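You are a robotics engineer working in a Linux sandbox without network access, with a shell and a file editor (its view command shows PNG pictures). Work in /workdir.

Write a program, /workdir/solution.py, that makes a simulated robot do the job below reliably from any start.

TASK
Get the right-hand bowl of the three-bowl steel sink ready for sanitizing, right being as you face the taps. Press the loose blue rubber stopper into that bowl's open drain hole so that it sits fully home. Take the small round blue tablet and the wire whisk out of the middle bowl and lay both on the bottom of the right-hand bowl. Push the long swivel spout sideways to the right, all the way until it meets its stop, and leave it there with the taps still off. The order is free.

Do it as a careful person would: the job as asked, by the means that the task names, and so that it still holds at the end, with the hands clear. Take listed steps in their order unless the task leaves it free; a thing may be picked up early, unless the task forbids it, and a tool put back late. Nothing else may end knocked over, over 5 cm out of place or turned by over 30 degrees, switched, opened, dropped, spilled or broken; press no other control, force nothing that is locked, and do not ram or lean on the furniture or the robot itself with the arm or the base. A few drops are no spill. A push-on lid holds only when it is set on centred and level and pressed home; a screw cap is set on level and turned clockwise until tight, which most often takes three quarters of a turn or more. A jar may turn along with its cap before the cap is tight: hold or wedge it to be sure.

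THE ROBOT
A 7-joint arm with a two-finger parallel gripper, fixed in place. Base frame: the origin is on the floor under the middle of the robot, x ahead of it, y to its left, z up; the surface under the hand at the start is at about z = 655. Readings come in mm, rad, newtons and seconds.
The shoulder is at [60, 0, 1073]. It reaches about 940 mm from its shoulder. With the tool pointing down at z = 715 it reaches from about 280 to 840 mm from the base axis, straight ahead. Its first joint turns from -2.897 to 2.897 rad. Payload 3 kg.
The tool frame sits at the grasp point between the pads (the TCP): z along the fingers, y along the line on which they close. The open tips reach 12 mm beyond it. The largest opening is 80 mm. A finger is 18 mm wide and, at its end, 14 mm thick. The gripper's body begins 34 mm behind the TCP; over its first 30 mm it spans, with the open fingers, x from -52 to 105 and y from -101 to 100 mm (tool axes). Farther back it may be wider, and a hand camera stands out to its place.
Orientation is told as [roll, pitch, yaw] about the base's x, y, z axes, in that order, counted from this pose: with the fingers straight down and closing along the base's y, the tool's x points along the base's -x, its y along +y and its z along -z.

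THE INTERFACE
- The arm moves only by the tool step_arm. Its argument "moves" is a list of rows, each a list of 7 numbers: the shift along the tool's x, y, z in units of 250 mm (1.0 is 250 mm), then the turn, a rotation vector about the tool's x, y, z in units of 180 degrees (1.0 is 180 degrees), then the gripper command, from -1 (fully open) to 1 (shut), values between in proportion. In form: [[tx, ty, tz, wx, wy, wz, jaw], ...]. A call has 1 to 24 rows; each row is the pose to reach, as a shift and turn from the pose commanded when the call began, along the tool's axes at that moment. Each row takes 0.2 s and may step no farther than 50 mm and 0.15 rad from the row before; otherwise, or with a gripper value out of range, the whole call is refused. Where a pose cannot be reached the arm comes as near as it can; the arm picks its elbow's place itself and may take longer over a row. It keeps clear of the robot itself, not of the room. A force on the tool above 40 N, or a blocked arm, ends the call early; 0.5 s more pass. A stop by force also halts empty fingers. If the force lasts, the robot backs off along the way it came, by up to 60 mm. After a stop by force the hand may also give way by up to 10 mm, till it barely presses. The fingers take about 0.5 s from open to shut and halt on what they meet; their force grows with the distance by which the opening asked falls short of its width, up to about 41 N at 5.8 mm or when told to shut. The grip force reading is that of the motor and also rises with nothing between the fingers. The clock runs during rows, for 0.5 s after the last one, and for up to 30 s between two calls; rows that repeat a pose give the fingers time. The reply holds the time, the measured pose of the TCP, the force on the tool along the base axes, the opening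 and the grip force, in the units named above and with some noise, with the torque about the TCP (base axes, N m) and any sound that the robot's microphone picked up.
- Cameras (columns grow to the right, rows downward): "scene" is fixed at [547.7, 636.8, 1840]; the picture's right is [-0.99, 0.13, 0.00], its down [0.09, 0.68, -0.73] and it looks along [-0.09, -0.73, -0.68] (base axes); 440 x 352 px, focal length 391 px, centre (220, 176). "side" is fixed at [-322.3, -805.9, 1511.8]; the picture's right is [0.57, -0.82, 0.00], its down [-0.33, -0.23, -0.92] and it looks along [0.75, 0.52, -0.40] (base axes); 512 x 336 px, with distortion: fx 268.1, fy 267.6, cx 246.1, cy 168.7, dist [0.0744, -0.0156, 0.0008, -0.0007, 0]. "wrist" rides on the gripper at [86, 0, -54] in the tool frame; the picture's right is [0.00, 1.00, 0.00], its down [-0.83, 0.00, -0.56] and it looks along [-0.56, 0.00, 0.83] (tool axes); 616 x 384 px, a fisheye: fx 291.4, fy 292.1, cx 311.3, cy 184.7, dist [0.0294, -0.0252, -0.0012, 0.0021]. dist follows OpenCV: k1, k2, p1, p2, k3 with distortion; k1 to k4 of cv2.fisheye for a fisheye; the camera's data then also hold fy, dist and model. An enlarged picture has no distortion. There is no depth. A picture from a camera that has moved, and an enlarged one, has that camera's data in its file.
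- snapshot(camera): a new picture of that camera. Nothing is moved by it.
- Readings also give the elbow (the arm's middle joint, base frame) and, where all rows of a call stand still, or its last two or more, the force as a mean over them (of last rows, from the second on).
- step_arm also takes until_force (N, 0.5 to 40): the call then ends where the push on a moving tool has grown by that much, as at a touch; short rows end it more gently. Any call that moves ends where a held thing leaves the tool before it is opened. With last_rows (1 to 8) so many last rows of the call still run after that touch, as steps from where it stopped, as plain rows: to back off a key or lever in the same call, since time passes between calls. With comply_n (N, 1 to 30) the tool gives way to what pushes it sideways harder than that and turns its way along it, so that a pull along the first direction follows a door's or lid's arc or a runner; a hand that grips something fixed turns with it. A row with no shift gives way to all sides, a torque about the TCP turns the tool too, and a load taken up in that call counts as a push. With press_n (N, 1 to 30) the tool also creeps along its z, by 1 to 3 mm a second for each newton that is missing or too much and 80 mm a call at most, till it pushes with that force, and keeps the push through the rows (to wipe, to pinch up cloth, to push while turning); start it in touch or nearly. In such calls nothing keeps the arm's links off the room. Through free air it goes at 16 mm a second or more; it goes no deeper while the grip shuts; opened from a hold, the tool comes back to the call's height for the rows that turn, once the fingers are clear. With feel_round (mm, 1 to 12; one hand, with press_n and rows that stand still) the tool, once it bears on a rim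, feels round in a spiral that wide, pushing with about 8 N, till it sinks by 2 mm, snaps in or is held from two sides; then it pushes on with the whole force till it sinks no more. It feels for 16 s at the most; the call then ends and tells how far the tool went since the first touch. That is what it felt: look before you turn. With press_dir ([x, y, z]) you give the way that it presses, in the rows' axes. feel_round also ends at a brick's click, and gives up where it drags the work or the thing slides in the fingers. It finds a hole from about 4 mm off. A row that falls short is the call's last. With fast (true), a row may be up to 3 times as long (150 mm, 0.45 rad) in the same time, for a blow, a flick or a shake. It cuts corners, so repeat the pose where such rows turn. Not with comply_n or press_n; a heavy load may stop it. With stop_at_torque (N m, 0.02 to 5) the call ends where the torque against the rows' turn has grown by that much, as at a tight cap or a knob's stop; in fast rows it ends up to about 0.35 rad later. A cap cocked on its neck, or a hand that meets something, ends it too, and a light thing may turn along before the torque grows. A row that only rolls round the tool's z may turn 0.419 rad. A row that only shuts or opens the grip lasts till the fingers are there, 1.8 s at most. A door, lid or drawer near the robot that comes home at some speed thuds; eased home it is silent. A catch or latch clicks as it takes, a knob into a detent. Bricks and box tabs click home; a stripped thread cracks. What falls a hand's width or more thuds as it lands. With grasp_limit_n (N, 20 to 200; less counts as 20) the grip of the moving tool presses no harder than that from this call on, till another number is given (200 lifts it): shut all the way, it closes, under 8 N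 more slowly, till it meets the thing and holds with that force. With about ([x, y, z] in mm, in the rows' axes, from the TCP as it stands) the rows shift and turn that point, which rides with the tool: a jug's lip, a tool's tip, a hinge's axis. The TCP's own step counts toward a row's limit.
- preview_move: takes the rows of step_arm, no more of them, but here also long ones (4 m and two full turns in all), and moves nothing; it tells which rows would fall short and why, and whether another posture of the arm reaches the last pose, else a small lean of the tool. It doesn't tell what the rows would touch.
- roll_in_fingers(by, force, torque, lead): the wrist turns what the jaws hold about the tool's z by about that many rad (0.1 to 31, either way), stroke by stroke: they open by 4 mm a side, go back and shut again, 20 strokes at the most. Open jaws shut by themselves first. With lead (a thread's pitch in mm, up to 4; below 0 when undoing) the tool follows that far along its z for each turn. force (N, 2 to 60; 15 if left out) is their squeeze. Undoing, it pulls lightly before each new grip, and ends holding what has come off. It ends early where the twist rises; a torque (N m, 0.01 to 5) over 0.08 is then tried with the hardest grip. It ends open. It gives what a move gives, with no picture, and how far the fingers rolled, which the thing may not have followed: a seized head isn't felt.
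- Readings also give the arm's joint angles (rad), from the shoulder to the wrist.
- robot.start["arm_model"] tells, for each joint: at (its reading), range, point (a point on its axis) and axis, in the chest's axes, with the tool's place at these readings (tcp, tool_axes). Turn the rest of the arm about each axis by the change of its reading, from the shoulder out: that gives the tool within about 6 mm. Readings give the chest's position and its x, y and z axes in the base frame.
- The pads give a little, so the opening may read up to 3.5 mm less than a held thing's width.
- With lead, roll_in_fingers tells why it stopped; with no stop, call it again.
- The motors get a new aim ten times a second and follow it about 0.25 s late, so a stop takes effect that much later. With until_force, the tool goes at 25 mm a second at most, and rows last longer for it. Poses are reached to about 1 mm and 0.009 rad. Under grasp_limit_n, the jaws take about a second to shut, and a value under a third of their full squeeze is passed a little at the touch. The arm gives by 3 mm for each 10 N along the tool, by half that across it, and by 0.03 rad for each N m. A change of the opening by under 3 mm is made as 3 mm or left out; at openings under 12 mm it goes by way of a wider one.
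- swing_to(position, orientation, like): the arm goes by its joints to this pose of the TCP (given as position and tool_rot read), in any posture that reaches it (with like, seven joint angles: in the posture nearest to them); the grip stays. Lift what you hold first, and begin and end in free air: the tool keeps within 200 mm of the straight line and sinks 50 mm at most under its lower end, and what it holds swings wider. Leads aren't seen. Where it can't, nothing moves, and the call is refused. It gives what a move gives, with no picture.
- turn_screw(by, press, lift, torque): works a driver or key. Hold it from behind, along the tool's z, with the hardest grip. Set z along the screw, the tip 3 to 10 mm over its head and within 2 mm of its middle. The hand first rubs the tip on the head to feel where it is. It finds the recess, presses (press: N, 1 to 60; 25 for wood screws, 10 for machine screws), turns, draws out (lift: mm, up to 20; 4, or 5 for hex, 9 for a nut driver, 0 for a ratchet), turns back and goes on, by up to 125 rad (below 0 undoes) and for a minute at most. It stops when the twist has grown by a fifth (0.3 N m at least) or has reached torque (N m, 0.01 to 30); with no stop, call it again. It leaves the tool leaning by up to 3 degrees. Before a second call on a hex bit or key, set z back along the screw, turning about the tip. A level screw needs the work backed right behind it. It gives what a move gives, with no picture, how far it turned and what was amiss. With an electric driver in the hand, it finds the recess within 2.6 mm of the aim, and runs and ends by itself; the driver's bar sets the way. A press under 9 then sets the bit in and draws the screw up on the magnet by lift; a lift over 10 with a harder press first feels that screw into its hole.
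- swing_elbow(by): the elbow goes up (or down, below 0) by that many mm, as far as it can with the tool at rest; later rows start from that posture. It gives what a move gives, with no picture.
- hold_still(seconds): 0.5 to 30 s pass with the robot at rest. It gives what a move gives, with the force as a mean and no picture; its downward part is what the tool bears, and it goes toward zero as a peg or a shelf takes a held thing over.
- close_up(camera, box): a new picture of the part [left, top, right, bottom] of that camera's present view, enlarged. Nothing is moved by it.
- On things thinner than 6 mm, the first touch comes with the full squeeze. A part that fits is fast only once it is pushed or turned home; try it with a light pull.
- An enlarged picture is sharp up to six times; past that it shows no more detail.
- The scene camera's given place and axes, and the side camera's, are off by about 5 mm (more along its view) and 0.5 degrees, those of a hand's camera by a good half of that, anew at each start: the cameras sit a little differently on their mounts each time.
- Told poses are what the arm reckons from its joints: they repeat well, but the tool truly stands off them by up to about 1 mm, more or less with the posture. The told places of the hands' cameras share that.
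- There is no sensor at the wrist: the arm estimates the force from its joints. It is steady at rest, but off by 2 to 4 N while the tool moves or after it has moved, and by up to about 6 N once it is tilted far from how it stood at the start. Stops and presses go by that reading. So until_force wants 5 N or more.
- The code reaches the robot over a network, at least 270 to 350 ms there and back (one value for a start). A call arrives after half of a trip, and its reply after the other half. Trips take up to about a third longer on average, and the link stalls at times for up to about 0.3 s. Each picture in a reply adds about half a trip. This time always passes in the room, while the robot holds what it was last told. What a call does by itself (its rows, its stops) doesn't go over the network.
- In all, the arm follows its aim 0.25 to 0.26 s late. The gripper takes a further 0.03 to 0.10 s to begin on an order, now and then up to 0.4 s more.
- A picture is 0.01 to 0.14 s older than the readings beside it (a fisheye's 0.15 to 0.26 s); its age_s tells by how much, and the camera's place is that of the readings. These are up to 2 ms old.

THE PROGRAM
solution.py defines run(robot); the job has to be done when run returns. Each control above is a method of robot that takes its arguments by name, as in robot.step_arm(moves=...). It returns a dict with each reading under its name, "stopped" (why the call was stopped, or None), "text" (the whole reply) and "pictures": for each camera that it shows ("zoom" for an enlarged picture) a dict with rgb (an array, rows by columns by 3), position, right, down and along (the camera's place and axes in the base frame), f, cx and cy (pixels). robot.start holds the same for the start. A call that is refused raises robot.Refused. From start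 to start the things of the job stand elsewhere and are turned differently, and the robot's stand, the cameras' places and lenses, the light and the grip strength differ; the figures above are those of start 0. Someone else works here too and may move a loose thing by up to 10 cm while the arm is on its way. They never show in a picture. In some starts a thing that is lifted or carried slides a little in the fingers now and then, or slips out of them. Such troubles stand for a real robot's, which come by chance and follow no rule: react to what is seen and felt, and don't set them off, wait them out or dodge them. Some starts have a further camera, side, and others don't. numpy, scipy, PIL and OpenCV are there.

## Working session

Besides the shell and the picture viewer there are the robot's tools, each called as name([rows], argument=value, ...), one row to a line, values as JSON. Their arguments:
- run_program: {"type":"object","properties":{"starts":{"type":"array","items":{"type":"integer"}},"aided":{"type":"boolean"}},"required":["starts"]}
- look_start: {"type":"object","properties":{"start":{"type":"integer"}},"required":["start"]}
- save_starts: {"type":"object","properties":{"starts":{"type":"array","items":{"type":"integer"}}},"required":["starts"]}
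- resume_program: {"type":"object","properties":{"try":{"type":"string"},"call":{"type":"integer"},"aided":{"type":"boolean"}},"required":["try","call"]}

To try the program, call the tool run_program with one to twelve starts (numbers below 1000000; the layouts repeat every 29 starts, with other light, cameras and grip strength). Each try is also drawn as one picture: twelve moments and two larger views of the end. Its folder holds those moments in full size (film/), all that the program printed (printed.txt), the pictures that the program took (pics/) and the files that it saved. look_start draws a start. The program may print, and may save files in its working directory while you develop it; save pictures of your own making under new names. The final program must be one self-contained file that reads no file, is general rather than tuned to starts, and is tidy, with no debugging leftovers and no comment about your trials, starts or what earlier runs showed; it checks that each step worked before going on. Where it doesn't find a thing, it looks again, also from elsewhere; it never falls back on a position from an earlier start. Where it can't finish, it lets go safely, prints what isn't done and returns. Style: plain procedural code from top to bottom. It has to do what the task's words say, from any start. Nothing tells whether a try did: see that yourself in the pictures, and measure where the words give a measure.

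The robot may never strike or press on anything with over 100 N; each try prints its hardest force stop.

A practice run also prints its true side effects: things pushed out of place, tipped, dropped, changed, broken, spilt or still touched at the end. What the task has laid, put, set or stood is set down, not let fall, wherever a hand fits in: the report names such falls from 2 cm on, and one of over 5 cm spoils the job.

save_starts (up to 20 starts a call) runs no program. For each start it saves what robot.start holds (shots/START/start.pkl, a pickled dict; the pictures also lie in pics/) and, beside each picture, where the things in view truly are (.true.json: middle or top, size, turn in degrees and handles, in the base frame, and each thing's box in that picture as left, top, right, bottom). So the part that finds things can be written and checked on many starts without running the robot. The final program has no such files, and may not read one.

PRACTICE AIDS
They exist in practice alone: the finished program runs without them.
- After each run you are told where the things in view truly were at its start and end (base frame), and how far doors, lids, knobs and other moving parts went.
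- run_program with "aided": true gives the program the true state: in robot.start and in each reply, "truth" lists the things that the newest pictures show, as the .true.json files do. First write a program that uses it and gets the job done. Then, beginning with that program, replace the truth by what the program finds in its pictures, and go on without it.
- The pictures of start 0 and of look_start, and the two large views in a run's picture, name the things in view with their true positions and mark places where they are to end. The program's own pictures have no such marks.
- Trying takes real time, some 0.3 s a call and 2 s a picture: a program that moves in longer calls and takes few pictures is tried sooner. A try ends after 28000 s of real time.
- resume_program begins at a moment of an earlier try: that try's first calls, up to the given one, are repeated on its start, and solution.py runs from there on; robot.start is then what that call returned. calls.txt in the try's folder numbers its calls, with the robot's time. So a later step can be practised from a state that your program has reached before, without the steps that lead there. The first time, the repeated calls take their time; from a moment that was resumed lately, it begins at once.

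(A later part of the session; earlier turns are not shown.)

```bash
cd /workdir && cat > dump.py <<'E'
import pickle, json, numpy as np, glob, os
for s in sorted(int(x) for x in os.listdir('shots')):
    d=pickle.load(open(f'shots/{s}/start.pkl','rb'))
    th={}
    for f in glob.glob(f'shots/{s}/pics/*.true.json'):
        for t in json.load(open(f))['things']: th.setdefault(t['name'],t)
    print(s,'pos',d['position'],d['tool_rot'],'chest',d['chest position'],list(d['pictures']), [p['rgb'].shape[:2] for p in d['pictures'].values()])
    for n,t in th.items():
        print('    ',n,{k:v for k,v in t.items() if k not in('name','box','moves','axis')})
E
python3 dump.py
```

```text
0 pos [288.3, -345.8, 1411.9] [-0.002, 0.0, -0.002] chest [0.1, 0.1, 1073.1] ['scene', 'wrist', 'side'] [(352, 440), (384, 616), (336, 512)]
     sink stopper {'centre': [630.0, -342.0, 681.0], 'size': [82.0, 82.0, 52.0], 'yaw': -168.0, 'tilt': 0, 'foot_top_z': [655.0, 707.0]}
     sanitize sink drain {'top': [556.0, -462.0, 639.0], 'size': [90.0, 90.0], 'yaw': -90.0}
     sanitizer tablet {'centre': [441.0, -86.0, 660.0], 'size': [23.0, 23.0, 11.0], 'yaw': -74.0, 'tilt': 0, 'foot_top_z': [655.0, 666.0]}
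     sanitize sink {'top': [556.0, -462.0, 655.0], 'size': [398.0, 450.0], 'yaw': -90.0}
     whisk {'centre': [709.0, 3.0, 682.0], 'size': [289.0, 56.0, 53.0], 'yaw': 89.0, 'tilt': 0, 'foot_top_z': [655.0, 708.0], 'handles': [[709.0, -77.0, 669.0]]}
     sink spout {'centre': [672.0, 112.0, 1142.0], 'handles': [[612.0, 176.0, 1182.0]], 'pivot': [788.0, -12.0, 1007.0], 'now': -45.0, 'shut_open': [-52.0, 52.0]}
1 pos [361.0, -140.6, 1451.2] [-0.002, -0.002, -0.002] chest [-0.1, 0.0, 1073.1] ['scene', 'wrist', 'side'] [(352, 440), (384, 616), (336, 512)]
     sink stopper {'centre': [684.0, -480.0, 681.0], 'size': [82.0, 82.0, 52.0], 'yaw': -176.0, 'tilt': 0, 'foot_top_z': [655.0, 707.0]}
     sanitize sink drain {'top': [506.0, -512.0, 639.0], 'size': [90.0, 90.0], 'yaw': -90.0}
     sanitizer tablet {'centre': [493.0, -189.0, 660.0], 'size': [23.0, 23.0, 11.0], 'yaw': 113.0, 'tilt': 0, 'foot_top_z': [655.0, 666.0]}
     sanitize sink {'top': [506.0, -512.0, 655.0], 'size': [398.0, 450.0], 'yaw': -90.0}
     whisk {'centre': [638.0, -9.0, 682.0], 'size': [289.0, 56.0, 53.0], 'yaw': 80.0, 'tilt': 0, 'foot_top_z': [655.0, 708.0], 'handles': [[625.0, -88.0, 669.0]]}
     sink spout {'centre': [622.0, 62.0, 1142.0], 'handles': [[562.0, 126.0, 1182.0]], 'pivot': [738.0, -62.0, 1007.0], 'now': -45.0, 'shut_open': [-52.0, 52.0]}
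2 pos [332.8, 47.9, 1464.8] [0.0, 0.002, 0.0] chest [0.0, -0.1, 1073.3] ['scene', 'wrist', 'side'] [(352, 440), (384, 616), (336, 512)]
     sink stopper {'centre': [481.0, -560.0, 681.0], 'size': [82.0, 82.0, 52.0], 'yaw': -50.0, 'tilt': 0, 'foot_top_z': [655.0, 707.0]}
     sanitize sink drain {'top': [606.0, -412.0, 639.0], 'size': [90.0, 90.0], 'yaw': -90.0}
     sanitizer tablet {'centre': [572.0, -75.0, 660.0], 'size': [23.0, 23.0, 11.0], 'yaw': 63.0, 'tilt': 0, 'foot_top_z': [655.0, 666.0]}
     sanitize sink {'top': [606.0, -412.0, 655.0], 'size': [398.0, 450.0], 'yaw': -90.0}
     whisk {'centre': [703.0, 159.0, 682.0], 'size': [289.0, 56.0, 53.0], 'yaw': -2.0, 'tilt': 0, 'foot_top_z': [655.0, 708.0], 'handles': [[623.0, 160.0, 669.0]]}
     sink spout {'centre': [722.0, 162.0, 1142.0], 'handles': [[662.0, 226.0, 1182.0]], 'pivot': [838.0, 38.0, 1007.0], 'now': -45.0, 'shut_open': [-52.0, 52.0]}
3 pos [361.0, -99.2, 1411.2] [0.0, 0.003, 0.002] chest [0.0, 0.1, 1073.1] ['scene', 'wrist', 'side'] [(352, 440), (384, 616), (336, 512)]
     sink stopper {'centre': [431.0, -543.0, 681.0], 'size': [82.0, 82.0, 52.0], 'yaw': -119.0, 'tilt': 0, 'foot_top_z': [655.0, 707.0]}
     sanitize sink drain {'top': [556.0, -412.0, 639.0], 'size': [90.0, 90.0], 'yaw': -90.0}
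     sanitizer tablet {'centre': [456.0, -7.0, 660.0], 'size': [23.0, 23.0, 11.0], 'yaw': 127.0, 'tilt': 0, 'foot_top_z': [655.0, 666.0]}
     sanitize sink {'top': [556.0, -412.0, 655.0], 'size': [398.0, 450.0], 'yaw': -90.0}
     whisk {'centre': [644.0, 184.0, 682.0], 'size': [289.0, 56.0, 53.0], 'yaw': -165.0, 'tilt': 0, 'foot_top_z': [655.0, 708.0], 'handles': [[721.0, 207.0, 669.0]]}
     sink spout {'centre': [672.0, 161.0, 1142.0], 'handles': [[612.0, 226.0, 1182.0]], 'pivot': [788.0, 37.0, 1007.0], 'now': -45.0, 'shut_open': [-52.0, 52.0]}
4 pos [273.3, -195.9, 1495.5] [0.0, 0.0, -0.002] chest [0.1, 0.1, 1073.1] ['scene', 'wrist', 'side'] [(352, 440), (384, 616), (336, 512)]
     sink stopper {'centre': [739.0, -501.0, 681.0], 'size': [82.0, 82.0, 52.0], 'yaw': 170.0, 'tilt': 0, 'foot_top_z': [655.0, 707.0]}
     sanitize sink drain {'top': [556.0, -462.0, 639.0], 'size': [90.0, 90.0], 'yaw': -90.0}
     sanitizer tablet {'centre': [456.0, 1.0, 660.0], 'size': [23.0, 23.0, 11.0], 'yaw': 105.0, 'tilt': 0, 'foot_top_z': [655.0, 666.0]}
     sanitize sink {'top': [556.0, -462.0, 655.0], 'size': [398.0, 450.0], 'yaw': -90.0}
     whisk {'centre': [634.0, 74.0, 682.0], 'size': [289.0, 56.0, 53.0], 'yaw': -90.0, 'tilt': 0, 'foot_top_z': [655.0, 708.0], 'handles': [[632.0, 154.0, 669.0]]}
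     sink spout {'centre': [672.0, 111.0, 1142.0], 'handles': [[612.0, 176.0, 1182.0]], 'pivot': [788.0, -13.0, 1007.0], 'now': -45.0, 'shut_open': [-52.0, 52.0]}
5 pos [327.7, 73.9, 1467.2] [0.0, 0.0, 0.0] chest [-0.1, 0.1, 1073.0] ['scene', 'wrist', 'side'] [(352, 440), (384, 616), (336, 512)]
     sink stopper {'centre': [684.0, -73.0, 681.0], 'size': [82.0, 82.0, 52.0], 'yaw': 142.0, 'tilt': 0, 'foot_top_z': [655.0, 707.0]}
     sanitize sink drain {'top': [720.0, 67.0, 639.0], 'size': [90.0, 90.0], 'yaw': -45.0}
     sanitizer tablet {'centre': [326.0, 245.0, 660.0], 'size': [23.0, 23.0, 11.0], 'yaw': -41.0, 'tilt': 0, 'foot_top_z': [655.0, 666.0]}
     sanitize sink {'top': [720.0, 67.0, 655.0], 'size': [398.0, 450.0], 'yaw': -45.0}
     whisk {'centre': [395.0, 501.0, 682.0], 'size': [289.0, 56.0, 53.0], 'yaw': -45.0, 'tilt': 0, 'foot_top_z': [655.0, 708.0], 'handles': [[337.0, 556.0, 669.0]]}
     sink spout {'centre': [396.0, 554.0, 1142.0], 'handles': [[308.0, 557.0, 1182.0]], 'pivot': [566.0, 549.0, 1007.0], 'now': -45.0, 'shut_open': [-52.0, 52.0]}
6 pos [471.1, -12.7, 1411.9] [0.0, -0.001, 0.0] chest [-0.2, 0.1, 1073.0] ['scene', 'wrist', 'side'] [(352, 440), (384, 616), (336, 512)]
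     sink stopper {'centre': [614.0, 218.0, 681.0], 'size': [82.0, 82.0, 52.0], 'yaw': 134.0, 'tilt': 0, 'foot_top_z': [655.0, 707.0]}
     sanitize sink drain {'top': [720.0, 137.0, 639.0], 'size': [90.0, 90.0], 'yaw': -45.0}
     sanitizer tablet {'centre': [285.0, 299.0, 660.0], 'size': [23.0, 23.0, 11.0], 'yaw': 175.0, 'tilt': 0, 'foot_top_z': [655.0, 666.0]}
     sanitize sink {'top': [720.0, 137.0, 655.0], 'size': [398.0, 450.0], 'yaw': -45.0}
     whisk {'centre': [322.0, 573.0, 682.0], 'size': [289.0, 56.0, 53.0], 'yaw': -127.0, 'tilt': 0, 'foot_top_z': [655.0, 708.0], 'handles': [[369.0, 638.0, 669.0]]}
     sink spout {'centre': [396.0, 625.0, 1142.0], 'handles': [[308.0, 628.0, 1182.0]], 'pivot': [566.0, 619.0, 1007.0], 'now': -45.0, 'shut_open': [-52.0, 52.0]}
7 pos [-68.0, -328.5, 1479.7] [0.0, 0.0, 0.0] chest [0.1, -0.1, 1073.0] ['scene', 'wrist', 'side'] [(352, 440), (384, 616), (336, 512)]
     sink stopper {'centre': [149.0, -774.0, 681.0], 'size': [82.0, 82.0, 52.0], 'yaw': 19.0, 'tilt': 0, 'foot_top_z': [655.0, 707.0]}
     sanitize sink drain {'top': [-4.0, -720.0, 639.0], 'size': [90.0, 90.0], 'yaw': -135.0}
     sanitizer tablet {'centre': [156.0, -489.0, 660.0], 'size': [23.0, 23.0, 11.0], 'yaw': -145.0, 'tilt': 0, 'foot_top_z': [655.0, 666.0]}
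     sanitize sink {'top': [-4.0, -720.0, 655.0], 'size': [398.0, 450.0], 'yaw': -135.0}
     whisk {'centre': [425.0, -491.0, 682.0], 'size': [289.0, 56.0, 53.0], 'yaw': 30.0, 'tilt': 0, 'foot_top_z': [655.0, 708.0], 'handles': [[356.0, -533.0, 669.0]]}
     sink spout {'centre': [483.0, -396.0, 1142.0], 'handles': [[487.0, -308.0, 1182.0]], 'pivot': [478.0, -566.0, 1007.0], 'now': -45.0, 'shut_open': [-52.0, 52.0]}
8 pos [348.2, -231.7, 1411.8] [0.0, 0.0, 0.002] chest [-0.2, -0.1, 1072.9] ['scene', 'wrist', 'side'] [(352, 440), (384, 616), (336, 512)]
     sink stopper {'centre': [224.0, -716.0, 681.0], 'size': [82.0, 82.0, 52.0], 'yaw': 98.0, 'tilt': 0, 'foot_top_z': [655.0, 707.0]}
     sanitize sink drain {'top': [31.0, -684.0, 639.0], 'size': [90.0, 90.0], 'yaw': -135.0}
     sanitizer tablet {'centre': [259.0, -370.0, 660.0], 'size': [23.0, 23.0, 11.0], 'yaw': 57.0, 'tilt': 0, 'foot_top_z': [655.0, 666.0]}
     sanitize sink {'top': [31.0, -684.0, 655.0], 'size': [398.0, 450.0], 'yaw': -135.0}
     whisk {'centre': [487.0, -436.0, 682.0], 'size': [289.0, 56.0, 53.0], 'yaw': 37.0, 'tilt': 0, 'foot_top_z': [655.0, 708.0], 'handles': [[424.0, -486.0, 669.0]]}
     sink spout {'centre': [519.0, -361.0, 1142.0], 'handles': [[522.0, -273.0, 1182.0]], 'pivot': [513.0, -531.0, 1007.0], 'now': -45.0, 'shut_open': [-52.0, 52.0]}
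9 pos [102.0, -320.4, 1462.7] [0.0, 0.002, 0.002] chest [-0.0, -0.1, 1072.8] ['scene', 'wrist', 'side'] [(352, 440), (384, 616), (336, 512)]
     sink stopper {'centre': [108.0, -826.0, 681.0], 'size': [82.0, 82.0, 52.0], 'yaw': -95.0, 'tilt': 0, 'foot_top_z': [655.0, 707.0]}
     sanitize sink drain {'top': [31.0, -684.0, 639.0], 'size': [90.0, 90.0], 'yaw': -135.0}
     sanitizer tablet {'centre': [263.0, -277.0, 660.0], 'size': [23.0, 23.0, 11.0], 'yaw': -154.0, 'tilt': 0, 'foot_top_z': [655.0, 666.0]}
     sanitize sink {'top': [31.0, -684.0, 655.0], 'size': [398.0, 450.0], 'yaw': -135.0}
     whisk {'centre': [467.0, -430.0, 682.0], 'size': [289.0, 56.0, 53.0], 'yaw': -132.0, 'tilt': 0, 'foot_top_z': [655.0, 708.0], 'handles': [[519.0, -369.0, 669.0]]}
     sink spout {'centre': [519.0, -361.0, 1142.0], 'handles': [[522.0, -273.0, 1182.0]], 'pivot': [513.0, -531.0, 1007.0], 'now': -45.0, 'shut_open': [-52.0, 52.0]}
10 pos [254.0, 309.9, 1412.3] [0.0, 0.0, 0.0] chest [-0.1, 0.1, 1072.9] ['scene', 'wrist', 'side'] [(352, 440), (384, 616), (336, 512)]
     sink stopper {'centre': [743.0, 74.0, 681.0], 'size': [82.0, 82.0, 52.0], 'yaw': 30.0, 'tilt': 0, 'foot_top_z': [655.0, 707.0]}
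     sanitize sink drain {'top': [791.0, 137.0, 639.0], 'size': [90.0, 90.0], 'yaw': -45.0}
     sanitizer tablet {'centre': [632.0, 379.0, 660.0], 'size': [23.0, 23.0, 11.0], 'yaw': 20.0, 'tilt': 0, 'foot_top_z': [655.0, 666.0]}
     sanitize sink {'top': [791.0, 137.0, 655.0], 'size': [398.0, 450.0], 'yaw': -45.0}
     whisk {'centre': [446.0, 620.0, 682.0], 'size': [289.0, 56.0, 53.0], 'yaw': -137.0, 'tilt': 0, 'foot_top_z': [655.0, 708.0], 'handles': [[504.0, 676.0, 669.0]]}
     sink spout {'centre': [467.0, 625.0, 1142.0], 'handles': [[379.0, 628.0, 1182.0]], 'pivot': [637.0, 619.0, 1007.0], 'now': -45.0, 'shut_open': [-52.0, 52.0]}
11 pos [435.8, 46.5, 1434.6] [0.0, 0.0, 0.0] chest [0.2, 0.2, 1073.0] ['scene', 'wrist', 'side'] [(352, 440), (384, 616), (336, 512)]
     sink stopper {'centre': [772.0, -450.0, 681.0], 'size': [82.0, 82.0, 52.0], 'yaw': 138.0, 'tilt': 0, 'foot_top_z': [655.0, 707.0]}
     sanitize sink drain {'top': [606.0, -412.0, 639.0], 'size': [90.0, 90.0], 'yaw': -90.0}
     sanitizer tablet {'centre': [698.0, -68.0, 660.0], 'size': [23.0, 23.0, 11.0], 'yaw': 4.0, 'tilt': 0, 'foot_top_z': [655.0, 666.0]}
     sanitize sink {'top': [606.0, -412.0, 655.0], 'size': [398.0, 450.0], 'yaw': -90.0}
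     whisk {'centre': [799.0, 20.0, 682.0], 'size': [289.0, 56.0, 53.0], 'yaw': -108.0, 'tilt': 0, 'foot_top_z': [655.0, 708.0], 'handles': [[822.0, 97.0, 669.0]]}
     sink spout {'centre': [722.0, 161.0, 1142.0], 'handles': [[662.0, 226.0, 1182.0]], 'pivot': [838.0, 37.0, 1007.0], 'now': -45.0, 'shut_open': [-52.0, 52.0]}
12 pos [313.9, 120.0, 1476.6] [0.0, 0.0, 0.0] chest [0.2, 0.1, 1072.9] ['scene', 'wrist', 'side'] [(352, 440), (384, 616), (336, 512)]
     sink stopper {'centre': [610.0, -380.0, 681.0], 'size': [82.0, 82.0, 52.0], 'yaw': 92.0, 'tilt': 0, 'foot_top_z': [655.0, 707.0]}
     sanitize sink drain {'top': [456.0, -462.0, 639.0], 'size': [90.0, 90.0], 'yaw': -90.0}
     sanitizer tablet {'centre': [287.0, -81.0, 660.0], 'size': [23.0, 23.0, 11.0], 'yaw': 37.0, 'tilt': 0, 'foot_top_z': [655.0, 666.0]}
     sanitize sink {'top': [456.0, -462.0, 655.0], 'size': [398.0, 450.0], 'yaw': -90.0}
     whisk {'centre': [579.0, 55.0, 682.0], 'size': [289.0, 56.0, 53.0], 'yaw': 83.0, 'tilt': 0, 'foot_top_z': [655.0, 708.0], 'handles': [[571.0, -25.0, 669.0]]}
     sink spout {'centre': [572.0, 111.0, 1142.0], 'handles': [[512.0, 176.0, 1182.0]], 'pivot': [688.0, -13.0, 1007.0], 'now': -45.0, 'shut_open': [-52.0, 52.0]}
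13 pos [398.0, -99.7, 1455.9] [0.0, 0.0, 0.0] chest [0.2, -0.0, 1072.9] ['scene', 'wrist', 'side'] [(352, 440), (384, 616), (336, 512)]
     sink stopper {'centre': [872.0, 101.0, 681.0], 'size': [82.0, 82.0, 52.0], 'yaw': 39.0, 'tilt': 0, 'foot_top_z': [655.0, 707.0]}
     sanitize sink drain {'top': [791.0, 67.0, 639.0], 'size': [90.0, 90.0], 'yaw': -45.0}
     sanitizer tablet {'centre': [527.0, 212.0, 660.0], 'size': [23.0, 23.0, 11.0], 'yaw': -47.0, 'tilt': 0, 'foot_top_z': [655.0, 666.0]}
     sanitize sink {'top': [791.0, 67.0, 655.0], 'size': [398.0, 450.0], 'yaw': -45.0}
     whisk {'centre': [576.0, 418.0, 682.0], 'size': [289.0, 56.0, 53.0], 'yaw': -47.0, 'tilt': 0, 'foot_top_z': [655.0, 708.0], 'handles': [[520.0, 475.0, 669.0]]}
     sink spout {'centre': [467.0, 554.0, 1142.0], 'handles': [[379.0, 558.0, 1182.0]], 'pivot': [637.0, 549.0, 1007.0], 'now': -45.0, 'shut_open': [-52.0, 52.0]}
14 pos [327.8, -71.5, 1502.9] [0.0, -0.002, 0.003] chest [0.0, 0.1, 1073.0] ['scene', 'wrist', 'side'] [(352, 440), (384, 616), (336, 512)]
     sink stopper {'centre': [389.0, -679.0, 681.0], 'size': [82.0, 82.0, 52.0], 'yaw': -116.0, 'tilt': 0, 'foot_top_z': [655.0, 707.0]}
     sanitize sink drain {'top': [506.0, -512.0, 639.0], 'size': [90.0, 90.0], 'yaw': -90.0}
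     sanitizer tablet {'centre': [346.0, -91.0, 660.0], 'size': [23.0, 23.0, 11.0], 'yaw': -21.0, 'tilt': 0, 'foot_top_z': [655.0, 666.0]}
     sanitize sink {'top': [506.0, -512.0, 655.0], 'size': [398.0, 450.0], 'yaw': -90.0}
     whisk {'centre': [552.0, 78.0, 682.0], 'size': [289.0, 56.0, 53.0], 'yaw': 172.0, 'tilt': 0, 'foot_top_z': [655.0, 708.0], 'handles': [[632.0, 69.0, 669.0]]}
     sink spout {'centre': [622.0, 62.0, 1142.0], 'handles': [[562.0, 126.0, 1182.0]], 'pivot': [738.0, -62.0, 1007.0], 'now': -45.0, 'shut_open': [-52.0, 52.0]}
15 pos [315.8, -262.2, 1412.1] [0.0, 0.0, 0.0] chest [0.2, -0.0, 1072.9] ['scene', 'wrist', 'side'] [(352, 440), (384, 616), (336, 512)]
     sink stopper {'centre': [379.0, -593.0, 681.0], 'size': [82.0, 82.0, 52.0], 'yaw': 102.0, 'tilt': 0, 'foot_top_z': [655.0, 707.0]}
     sanitize sink drain {'top': [506.0, -512.0, 639.0], 'size': [90.0, 90.0], 'yaw': -90.0}
     sanitizer tablet {'centre': [359.0, -150.0, 660.0], 'size': [23.0, 23.0, 11.0], 'yaw': -5.0, 'tilt': 0, 'foot_top_z': [655.0, 666.0]}
     sanitize sink {'top': [506.0, -512.0, 655.0], 'size': [398.0, 450.0], 'yaw': -90.0}
     whisk {'centre': [650.0, -102.0, 682.0], 'size': [289.0, 56.0, 53.0], 'yaw': -104.0, 'tilt': 0, 'foot_top_z': [655.0, 708.0], 'handles': [[668.0, -24.0, 669.0]]}
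     sink spout {'centre': [622.0, 62.0, 1142.0], 'handles': [[562.0, 126.0, 1182.0]], 'pivot': [738.0, -62.0, 1007.0], 'now': -45.0, 'shut_open': [-52.0, 52.0]}
16 pos [293.5, 163.1, 1487.1] [0.0, 0.0, 0.0] chest [-0.1, -0.1, 1073.0] ['scene', 'wrist', 'side'] [(352, 440), (384, 616), (336, 512)]
     sink stopper {'centre': [795.0, -27.0, 681.0], 'size': [82.0, 82.0, 52.0], 'yaw': 62.0, 'tilt': 0, 'foot_top_z': [655.0, 707.0]}
     sanitize sink drain {'top': [720.0, 66.0, 639.0], 'size': [90.0, 90.0], 'yaw': -45.0}
     sanitizer tablet {'centre': [419.0, 231.0, 660.0], 'size': [23.0, 23.0, 11.0], 'yaw': 96.0, 'tilt': 0, 'foot_top_z': [655.0, 666.0]}
     sanitize sink {'top': [720.0, 66.0, 655.0], 'size': [398.0, 450.0], 'yaw': -45.0}
     whisk {'centre': [540.0, 449.0, 682.0], 'size': [289.0, 56.0, 53.0], 'yaw': -26.0, 'tilt': 0, 'foot_top_z': [655.0, 708.0], 'handles': [[466.0, 482.0, 669.0]]}
     sink spout {'centre': [396.0, 554.0, 1142.0], 'handles': [[308.0, 557.0, 1182.0]], 'pivot': [566.0, 548.0, 1007.0], 'now': -45.0, 'shut_open': [-52.0, 52.0]}
17 pos [301.3, 148.9, 1497.3] [0.0, 0.0, 0.0] chest [0.0, 0.0, 1073.1] ['scene', 'wrist', 'side'] [(352, 440), (384, 616), (336, 512)]
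     sink stopper {'centre': [395.0, -410.0, 681.0], 'size': [82.0, 82.0, 52.0], 'yaw': 173.0, 'tilt': 0, 'foot_top_z': [655.0, 707.0]}
     sanitize sink drain {'top': [506.0, -462.0, 639.0], 'size': [90.0, 90.0], 'yaw': -90.0}
     sanitizer tablet {'centre': [447.0, -83.0, 660.0], 'size': [23.0, 23.0, 11.0], 'yaw': -32.0, 'tilt': 0, 'foot_top_z': [655.0, 666.0]}
     sanitize sink {'top': [506.0, -462.0, 655.0], 'size': [398.0, 450.0], 'yaw': -90.0}
     whisk {'centre': [625.0, -3.0, 682.0], 'size': [289.0, 56.0, 53.0], 'yaw': 86.0, 'tilt': 0, 'foot_top_z': [655.0, 708.0], 'handles': [[622.0, -83.0, 669.0]]}
     sink spout {'centre': [622.0, 112.0, 1142.0], 'handles': [[562.0, 176.0, 1182.0]], 'pivot': [738.0, -12.0, 1007.0], 'now': -45.0, 'shut_open': [-52.0, 52.0]}
18 pos [458.0, 159.5, 1411.8] [0.0, 0.0, 0.0] chest [0.0, 0.1, 1072.8] ['scene', 'wrist', 'side'] [(352, 440), (384, 616), (336, 512)]
     sink stopper {'centre': [693.0, -498.0, 681.0], 'size': [82.0, 82.0, 52.0], 'yaw': 3.0, 'tilt': 0, 'foot_top_z': [655.0, 707.0]}
     sanitize sink drain {'top': [506.0, -512.0, 639.0], 'size': [90.0, 90.0], 'yaw': -90.0}
     sanitizer tablet {'centre': [555.0, -223.0, 660.0], 'size': [23.0, 23.0, 11.0], 'yaw': -162.0, 'tilt': 0, 'foot_top_z': [655.0, 666.0]}
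     sanitize sink {'top': [506.0, -512.0, 655.0], 'size': [398.0, 450.0], 'yaw': -90.0}
     whisk {'centre': [669.0, 20.0, 682.0], 'size': [289.0, 56.0, 53.0], 'yaw': 89.0, 'tilt': 0, 'foot_top_z': [655.0, 708.0], 'handles': [[669.0, -60.0, 669.0]]}
     sink spout {'centre': [622.0, 61.0, 1142.0], 'handles': [[562.0, 126.0, 1182.0]], 'pivot': [738.0, -63.0, 1007.0], 'now': -45.0, 'shut_open': [-52.0, 52.0]}
     pot soap knob {'centre': [745.0, 376.0, 1375.0], 'handles': [[735.0, 376.0, 1375.0]], 'pivot': [759.0, 376.0, 1375.0], 'now': 0.0, 'shut_open': [0.0, 90.0]}
19 pos [336.1, -208.2, 1412.4] [-0.002, 0.0, 0.0] chest [0.0, 0.0, 1073.1] ['scene', 'wrist', 'side'] [(352, 440), (384, 616), (336, 512)]
     sink stopper {'centre': [311.0, -416.0, 681.0], 'size': [82.0, 82.0, 52.0], 'yaw': 147.0, 'tilt': 0, 'foot_top_z': [655.0, 707.0]}
     sanitize sink drain {'top': [506.0, -512.0, 639.0], 'size': [90.0, 90.0], 'yaw': -90.0}
     sanitizer tablet {'centre': [417.0, -204.0, 660.0], 'size': [23.0, 23.0, 11.0], 'yaw': 57.0, 'tilt': 0, 'foot_top_z': [655.0, 666.0]}
     sanitize sink {'top': [506.0, -512.0, 655.0], 'size': [398.0, 450.0], 'yaw': -90.0}
     whisk {'centre': [584.0, 25.0, 682.0], 'size': [289.0, 56.0, 53.0], 'yaw': -90.0, 'tilt': 0, 'foot_top_z': [655.0, 708.0], 'handles': [[582.0, 105.0, 669.0]]}
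     sink spout {'centre': [622.0, 62.0, 1142.0], 'handles': [[562.0, 126.0, 1182.0]], 'pivot': [738.0, -62.0, 1007.0], 'now': -45.0, 'shut_open': [-52.0, 52.0]}
20 pos [79.8, 326.2, 1482.0] [0.002, 0.0, 0.002] chest [0.0, -0.0, 1073.0] ['scene', 'wrist', 'side'] [(352, 440), (384, 616), (336, 512)]
     sink stopper {'centre': [738.0, 340.0, 681.0], 'size': [82.0, 82.0, 52.0], 'yaw': 29.0, 'tilt': 0, 'foot_top_z': [655.0, 707.0]}
     sanitize sink drain {'top': [720.0, 137.0, 639.0], 'size': [90.0, 90.0], 'yaw': -45.0}
     sanitizer tablet {'centre': [461.0, 294.0, 660.0], 'size': [23.0, 23.0, 11.0], 'yaw': 127.0, 'tilt': 0, 'foot_top_z': [655.0, 666.0]}
     sanitize sink {'top': [720.0, 137.0, 655.0], 'size': [398.0, 450.0], 'yaw': -45.0}
     whisk {'centre': [307.0, 551.0, 682.0], 'size': [289.0, 56.0, 53.0], 'yaw': -137.0, 'tilt': 0, 'foot_top_z': [655.0, 708.0], 'handles': [[365.0, 607.0, 669.0]]}
     sink spout {'centre': [396.0, 625.0, 1142.0], 'handles': [[308.0, 628.0, 1182.0]], 'pivot': [566.0, 619.0, 1007.0], 'now': -45.0, 'shut_open': [-52.0, 52.0]}
21 pos [436.2, 212.6, 1411.4] [0.0, 0.0, 0.0] chest [-0.0, 0.1, 1073.0] ['scene', 'wrist', 'side'] [(352, 440), (384, 616), (336, 512)]
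     sink stopper {'centre': [761.0, -38.0, 681.0], 'size': [82.0, 82.0, 52.0], 'yaw': -178.0, 'tilt': 0, 'foot_top_z': [655.0, 707.0]}
     sanitize sink drain {'top': [791.0, 67.0, 639.0], 'size': [90.0, 90.0], 'yaw': -45.0}
     sanitizer tablet {'centre': [609.0, 266.0, 660.0], 'size': [23.0, 23.0, 11.0], 'yaw': 154.0, 'tilt': 0, 'foot_top_z': [655.0, 666.0]}
     sanitize sink {'top': [791.0, 67.0, 655.0], 'size': [398.0, 450.0], 'yaw': -45.0}
     whisk {'centre': [607.0, 451.0, 682.0], 'size': [289.0, 56.0, 53.0], 'yaw': 122.0, 'tilt': 0, 'foot_top_z': [655.0, 708.0], 'handles': [[652.0, 384.0, 669.0]]}
     sink spout {'centre': [467.0, 554.0, 1142.0], 'handles': [[379.0, 558.0, 1182.0]], 'pivot': [637.0, 549.0, 1007.0], 'now': -45.0, 'shut_open': [-52.0, 52.0]}
22 pos [327.0, -76.5, 1460.6] [0.0, 0.0, 0.0] chest [-0.1, 0.1, 1073.1] ['scene', 'wrist', 'side'] [(352, 440), (384, 616), (336, 512)]
     sink stopper {'centre': [618.0, -558.0, 681.0], 'size': [82.0, 82.0, 52.0], 'yaw': 166.0, 'tilt': 0, 'foot_top_z': [655.0, 707.0]}
     sanitize sink drain {'top': [556.0, -462.0, 639.0], 'size': [90.0, 90.0], 'yaw': -90.0}
     sanitizer tablet {'centre': [367.0, -35.0, 660.0], 'size': [23.0, 23.0, 11.0], 'yaw': -43.0, 'tilt': 0, 'foot_top_z': [655.0, 666.0]}
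     sanitize sink {'top': [556.0, -462.0, 655.0], 'size': [398.0, 450.0], 'yaw': -90.0}
     whisk {'centre': [550.0, 146.0, 682.0], 'size': [289.0, 56.0, 53.0], 'yaw': -19.0, 'tilt': 0, 'foot_top_z': [655.0, 708.0], 'handles': [[474.0, 170.0, 669.0]]}
     sink spout {'centre': [672.0, 111.0, 1142.0], 'handles': [[612.0, 176.0, 1182.0]], 'pivot': [788.0, -13.0, 1007.0], 'now': -45.0, 'shut_open': [-52.0, 52.0]}
23 pos [444.1, 96.3, 1411.9] [0.0, 0.0, 0.0] chest [0.0, 0.0, 1073.1] ['scene', 'wrist', 'side'] [(352, 440), (384, 616), (336, 512)]
     sink stopper {'centre': [614.0, -545.0, 681.0], 'size': [82.0, 82.0, 52.0], 'yaw': -78.0, 'tilt': 0, 'foot_top_z': [655.0, 707.0]}
     sanitize sink drain {'top': [556.0, -462.0, 639.0], 'size': [90.0, 90.0], 'yaw': -90.0}
     sanitizer tablet {'centre': [426.0, 60.0, 660.0], 'size': [23.0, 23.0, 11.0], 'yaw': 106.0, 'tilt': 0, 'foot_top_z': [655.0, 666.0]}
     sanitize sink {'top': [556.0, -462.0, 655.0], 'size': [398.0, 450.0], 'yaw': -90.0}
     whisk {'centre': [610.0, 139.0, 682.0], 'size': [289.0, 56.0, 53.0], 'yaw': -170.0, 'tilt': 0, 'foot_top_z': [655.0, 708.0], 'handles': [[688.0, 156.0, 669.0]]}
     sink spout {'centre': [672.0, 112.0, 1142.0], 'handles': [[612.0, 176.0, 1182.0]], 'pivot': [788.0, -12.0, 1007.0], 'now': -45.0, 'shut_open': [-52.0, 52.0]}
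24 pos [384.4, -143.4, 1452.7] [0.0, 0.0, 0.0] chest [-0.3, -0.0, 1072.9] ['scene', 'wrist', 'side'] [(352, 440), (384, 616), (336, 512)]
     sink stopper {'centre': [686.0, -332.0, 681.0], 'size': [82.0, 82.0, 52.0], 'yaw': 91.0, 'tilt': 0, 'foot_top_z': [655.0, 707.0]}
     sanitize sink drain {'top': [506.0, -412.0, 639.0], 'size': [90.0, 90.0], 'yaw': -90.0}
     sanitizer tablet {'centre': [459.0, -48.0, 660.0], 'size': [23.0, 23.0, 11.0], 'yaw': -33.0, 'tilt': 0, 'foot_top_z': [655.0, 666.0]}
     sanitize sink {'top': [506.0, -412.0, 655.0], 'size': [398.0, 450.0], 'yaw': -90.0}
     whisk {'centre': [686.0, 51.0, 682.0], 'size': [289.0, 56.0, 53.0], 'yaw': 111.0, 'tilt': 0, 'foot_top_z': [655.0, 708.0], 'handles': [[717.0, -23.0, 669.0]]}
     sink spout {'centre': [622.0, 161.0, 1142.0], 'handles': [[562.0, 226.0, 1182.0]], 'pivot': [738.0, 37.0, 1007.0], 'now': -45.0, 'shut_open': [-52.0, 52.0]}
25 pos [335.5, 3.3, 1469.2] [0.0, -0.002, 0.0] chest [-0.1, -0.1, 1073.0] ['scene', 'wrist', 'side'] [(352, 440), (384, 616), (336, 512)]
     sink stopper {'centre': [574.0, -676.0, 681.0], 'size': [82.0, 82.0, 52.0], 'yaw': 1.0, 'tilt': 0, 'foot_top_z': [655.0, 707.0]}
     sanitize sink drain {'top': [506.0, -512.0, 639.0], 'size': [90.0, 90.0], 'yaw': -90.0}
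     sanitizer tablet {'centre': [398.0, -128.0, 660.0], 'size': [23.0, 23.0, 11.0], 'yaw': -160.0, 'tilt': 0, 'foot_top_z': [655.0, 666.0]}
     sanitize sink {'top': [506.0, -512.0, 655.0], 'size': [398.0, 450.0], 'yaw': -90.0}
     whisk {'centre': [584.0, 25.0, 682.0], 'size': [289.0, 56.0, 53.0], 'yaw': -90.0, 'tilt': 0, 'foot_top_z': [655.0, 708.0], 'handles': [[582.0, 105.0, 669.0]]}
     sink spout {'centre': [622.0, 62.0, 1142.0], 'handles': [[562.0, 126.0, 1182.0]], 'pivot': [738.0, -62.0, 1007.0], 'now': -45.0, 'shut_open': [-52.0, 52.0]}
26 pos [130.2, 388.9, 1411.5] [-0.002, -0.002, 0.003] chest [0.2, -0.0, 1073.1] ['scene', 'wrist', 'side'] [(352, 440), (384, 616), (336, 512)]
     sink stopper {'centre': [684.0, 224.0, 681.0], 'size': [82.0, 82.0, 52.0], 'yaw': -135.0, 'tilt': 0, 'foot_top_z': [655.0, 707.0]}
     sanitize sink drain {'top': [790.0, 208.0, 639.0], 'size': [90.0, 90.0], 'yaw': -45.0}
     sanitizer tablet {'centre': [381.0, 485.0, 660.0], 'size': [23.0, 23.0, 11.0], 'yaw': 79.0, 'tilt': 0, 'foot_top_z': [655.0, 666.0]}
     sanitize sink {'top': [790.0, 208.0, 655.0], 'size': [398.0, 450.0], 'yaw': -45.0}
     whisk {'centre': [466.0, 643.0, 682.0], 'size': [289.0, 56.0, 53.0], 'yaw': -45.0, 'tilt': 0, 'foot_top_z': [655.0, 708.0], 'handles': [[408.0, 698.0, 669.0]]}
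     sink spout {'centre': [467.0, 696.0, 1142.0], 'handles': [[378.0, 699.0, 1182.0]], 'pivot': [636.0, 690.0, 1007.0], 'now': -45.0, 'shut_open': [-52.0, 52.0]}
27 pos [427.3, 76.2, 1412.5] [0.0, 0.0, 0.0] chest [-0.2, 0.1, 1073.2] ['scene', 'wrist', 'side'] [(352, 440), (384, 616), (336, 512)]
     sink stopper {'centre': [649.0, 460.0, 681.0], 'size': [82.0, 82.0, 52.0], 'yaw': -98.0, 'tilt': 0, 'foot_top_z': [655.0, 707.0]}
     sanitize sink drain {'top': [791.0, 349.0, 639.0], 'size': [90.0, 90.0], 'yaw': -45.0}
     sanitizer tablet {'centre': [486.0, 572.0, 660.0], 'size': [23.0, 23.0, 11.0], 'yaw': 133.0, 'tilt': 0, 'foot_top_z': [655.0, 666.0]}
     sanitize sink {'top': [791.0, 349.0, 655.0], 'size': [398.0, 450.0], 'yaw': -45.0}
     whisk {'centre': [466.0, 784.0, 682.0], 'size': [289.0, 56.0, 53.0], 'yaw': -45.0, 'tilt': 0, 'foot_top_z': [655.0, 708.0], 'handles': [[408.0, 839.0, 669.0]]}
     sink spout {'centre': [467.0, 837.0, 1142.0], 'handles': [[379.0, 840.0, 1182.0]], 'pivot': [637.0, 831.0, 1007.0], 'now': -45.0, 'shut_open': [-52.0, 52.0]}
28 pos [294.5, -161.7, 1475.0] [0.0, 0.0, 0.0] chest [-0.2, 0.0, 1072.9] ['scene', 'wrist', 'side'] [(352, 440), (384, 616), (336, 512)]
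     sink stopper {'centre': [19.0, -773.0, 681.0], 'size': [82.0, 82.0, 52.0], 'yaw': 0.0, 'tilt': 0, 'foot_top_z': [655.0, 707.0]}
     sanitize sink drain {'top': [137.0, -720.0, 639.0], 'size': [90.0, 90.0], 'yaw': -135.0}
     sanitizer tablet {'centre': [347.0, -346.0, 660.0], 'size': [23.0, 23.0, 11.0], 'yaw': -51.0, 'tilt': 0, 'foot_top_z': [655.0, 666.0]}
     sanitize sink {'top': [137.0, -720.0, 655.0], 'size': [398.0, 450.0], 'yaw': -135.0}
     whisk {'centre': [538.0, -460.0, 682.0], 'size': [289.0, 56.0, 53.0], 'yaw': -133.0, 'tilt': 0, 'foot_top_z': [655.0, 708.0], 'handles': [[591.0, -400.0, 669.0]]}
     sink spout {'centre': [625.0, -396.0, 1142.0], 'handles': [[628.0, -308.0, 1182.0]], 'pivot': [619.0, -566.0, 1007.0], 'now': -45.0, 'shut_open': [-52.0, 52.0]}
```

```bash
cd /workdir && mkdir -p v && cat > mont.py <<'E'
import pickle, numpy as np, cv2, sys
def mont(cam, starts, cols, name, sc=1.0):
    ims=[]
    for s in starts:
        d=pickle.load(open(f'shots/{s}/start.pkl','rb'))
        im=d['pictures'][cam]['rgb'][:,:,::-1].copy()
        if sc!=1: im=cv2.resize(im,None,fx=sc,fy=sc,interpolation=cv2.INTER_CUBIC)
        cv2.putText(im,str(s),(5,20),0,0.7,(0,255,255),2)
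        ims.append(im)
    while len(ims)%cols: ims.append(np.zeros_like(ims[0]))
    cv2.imwrite(name,np.vstack([np.hstack(ims[i:i+cols]) for i in range(0,len(ims),cols)]))
mont('wrist',range(0,12),3,'v/w0.png')
mont('wrist',range(12,29),3,'v/w1.png',0.9)
mont('scene',range(0,16),4,'v/s0.png')
mont('side',range(0,12),3,'v/d0.png')
E
python3 mont.py
```

```text
(no output)
```

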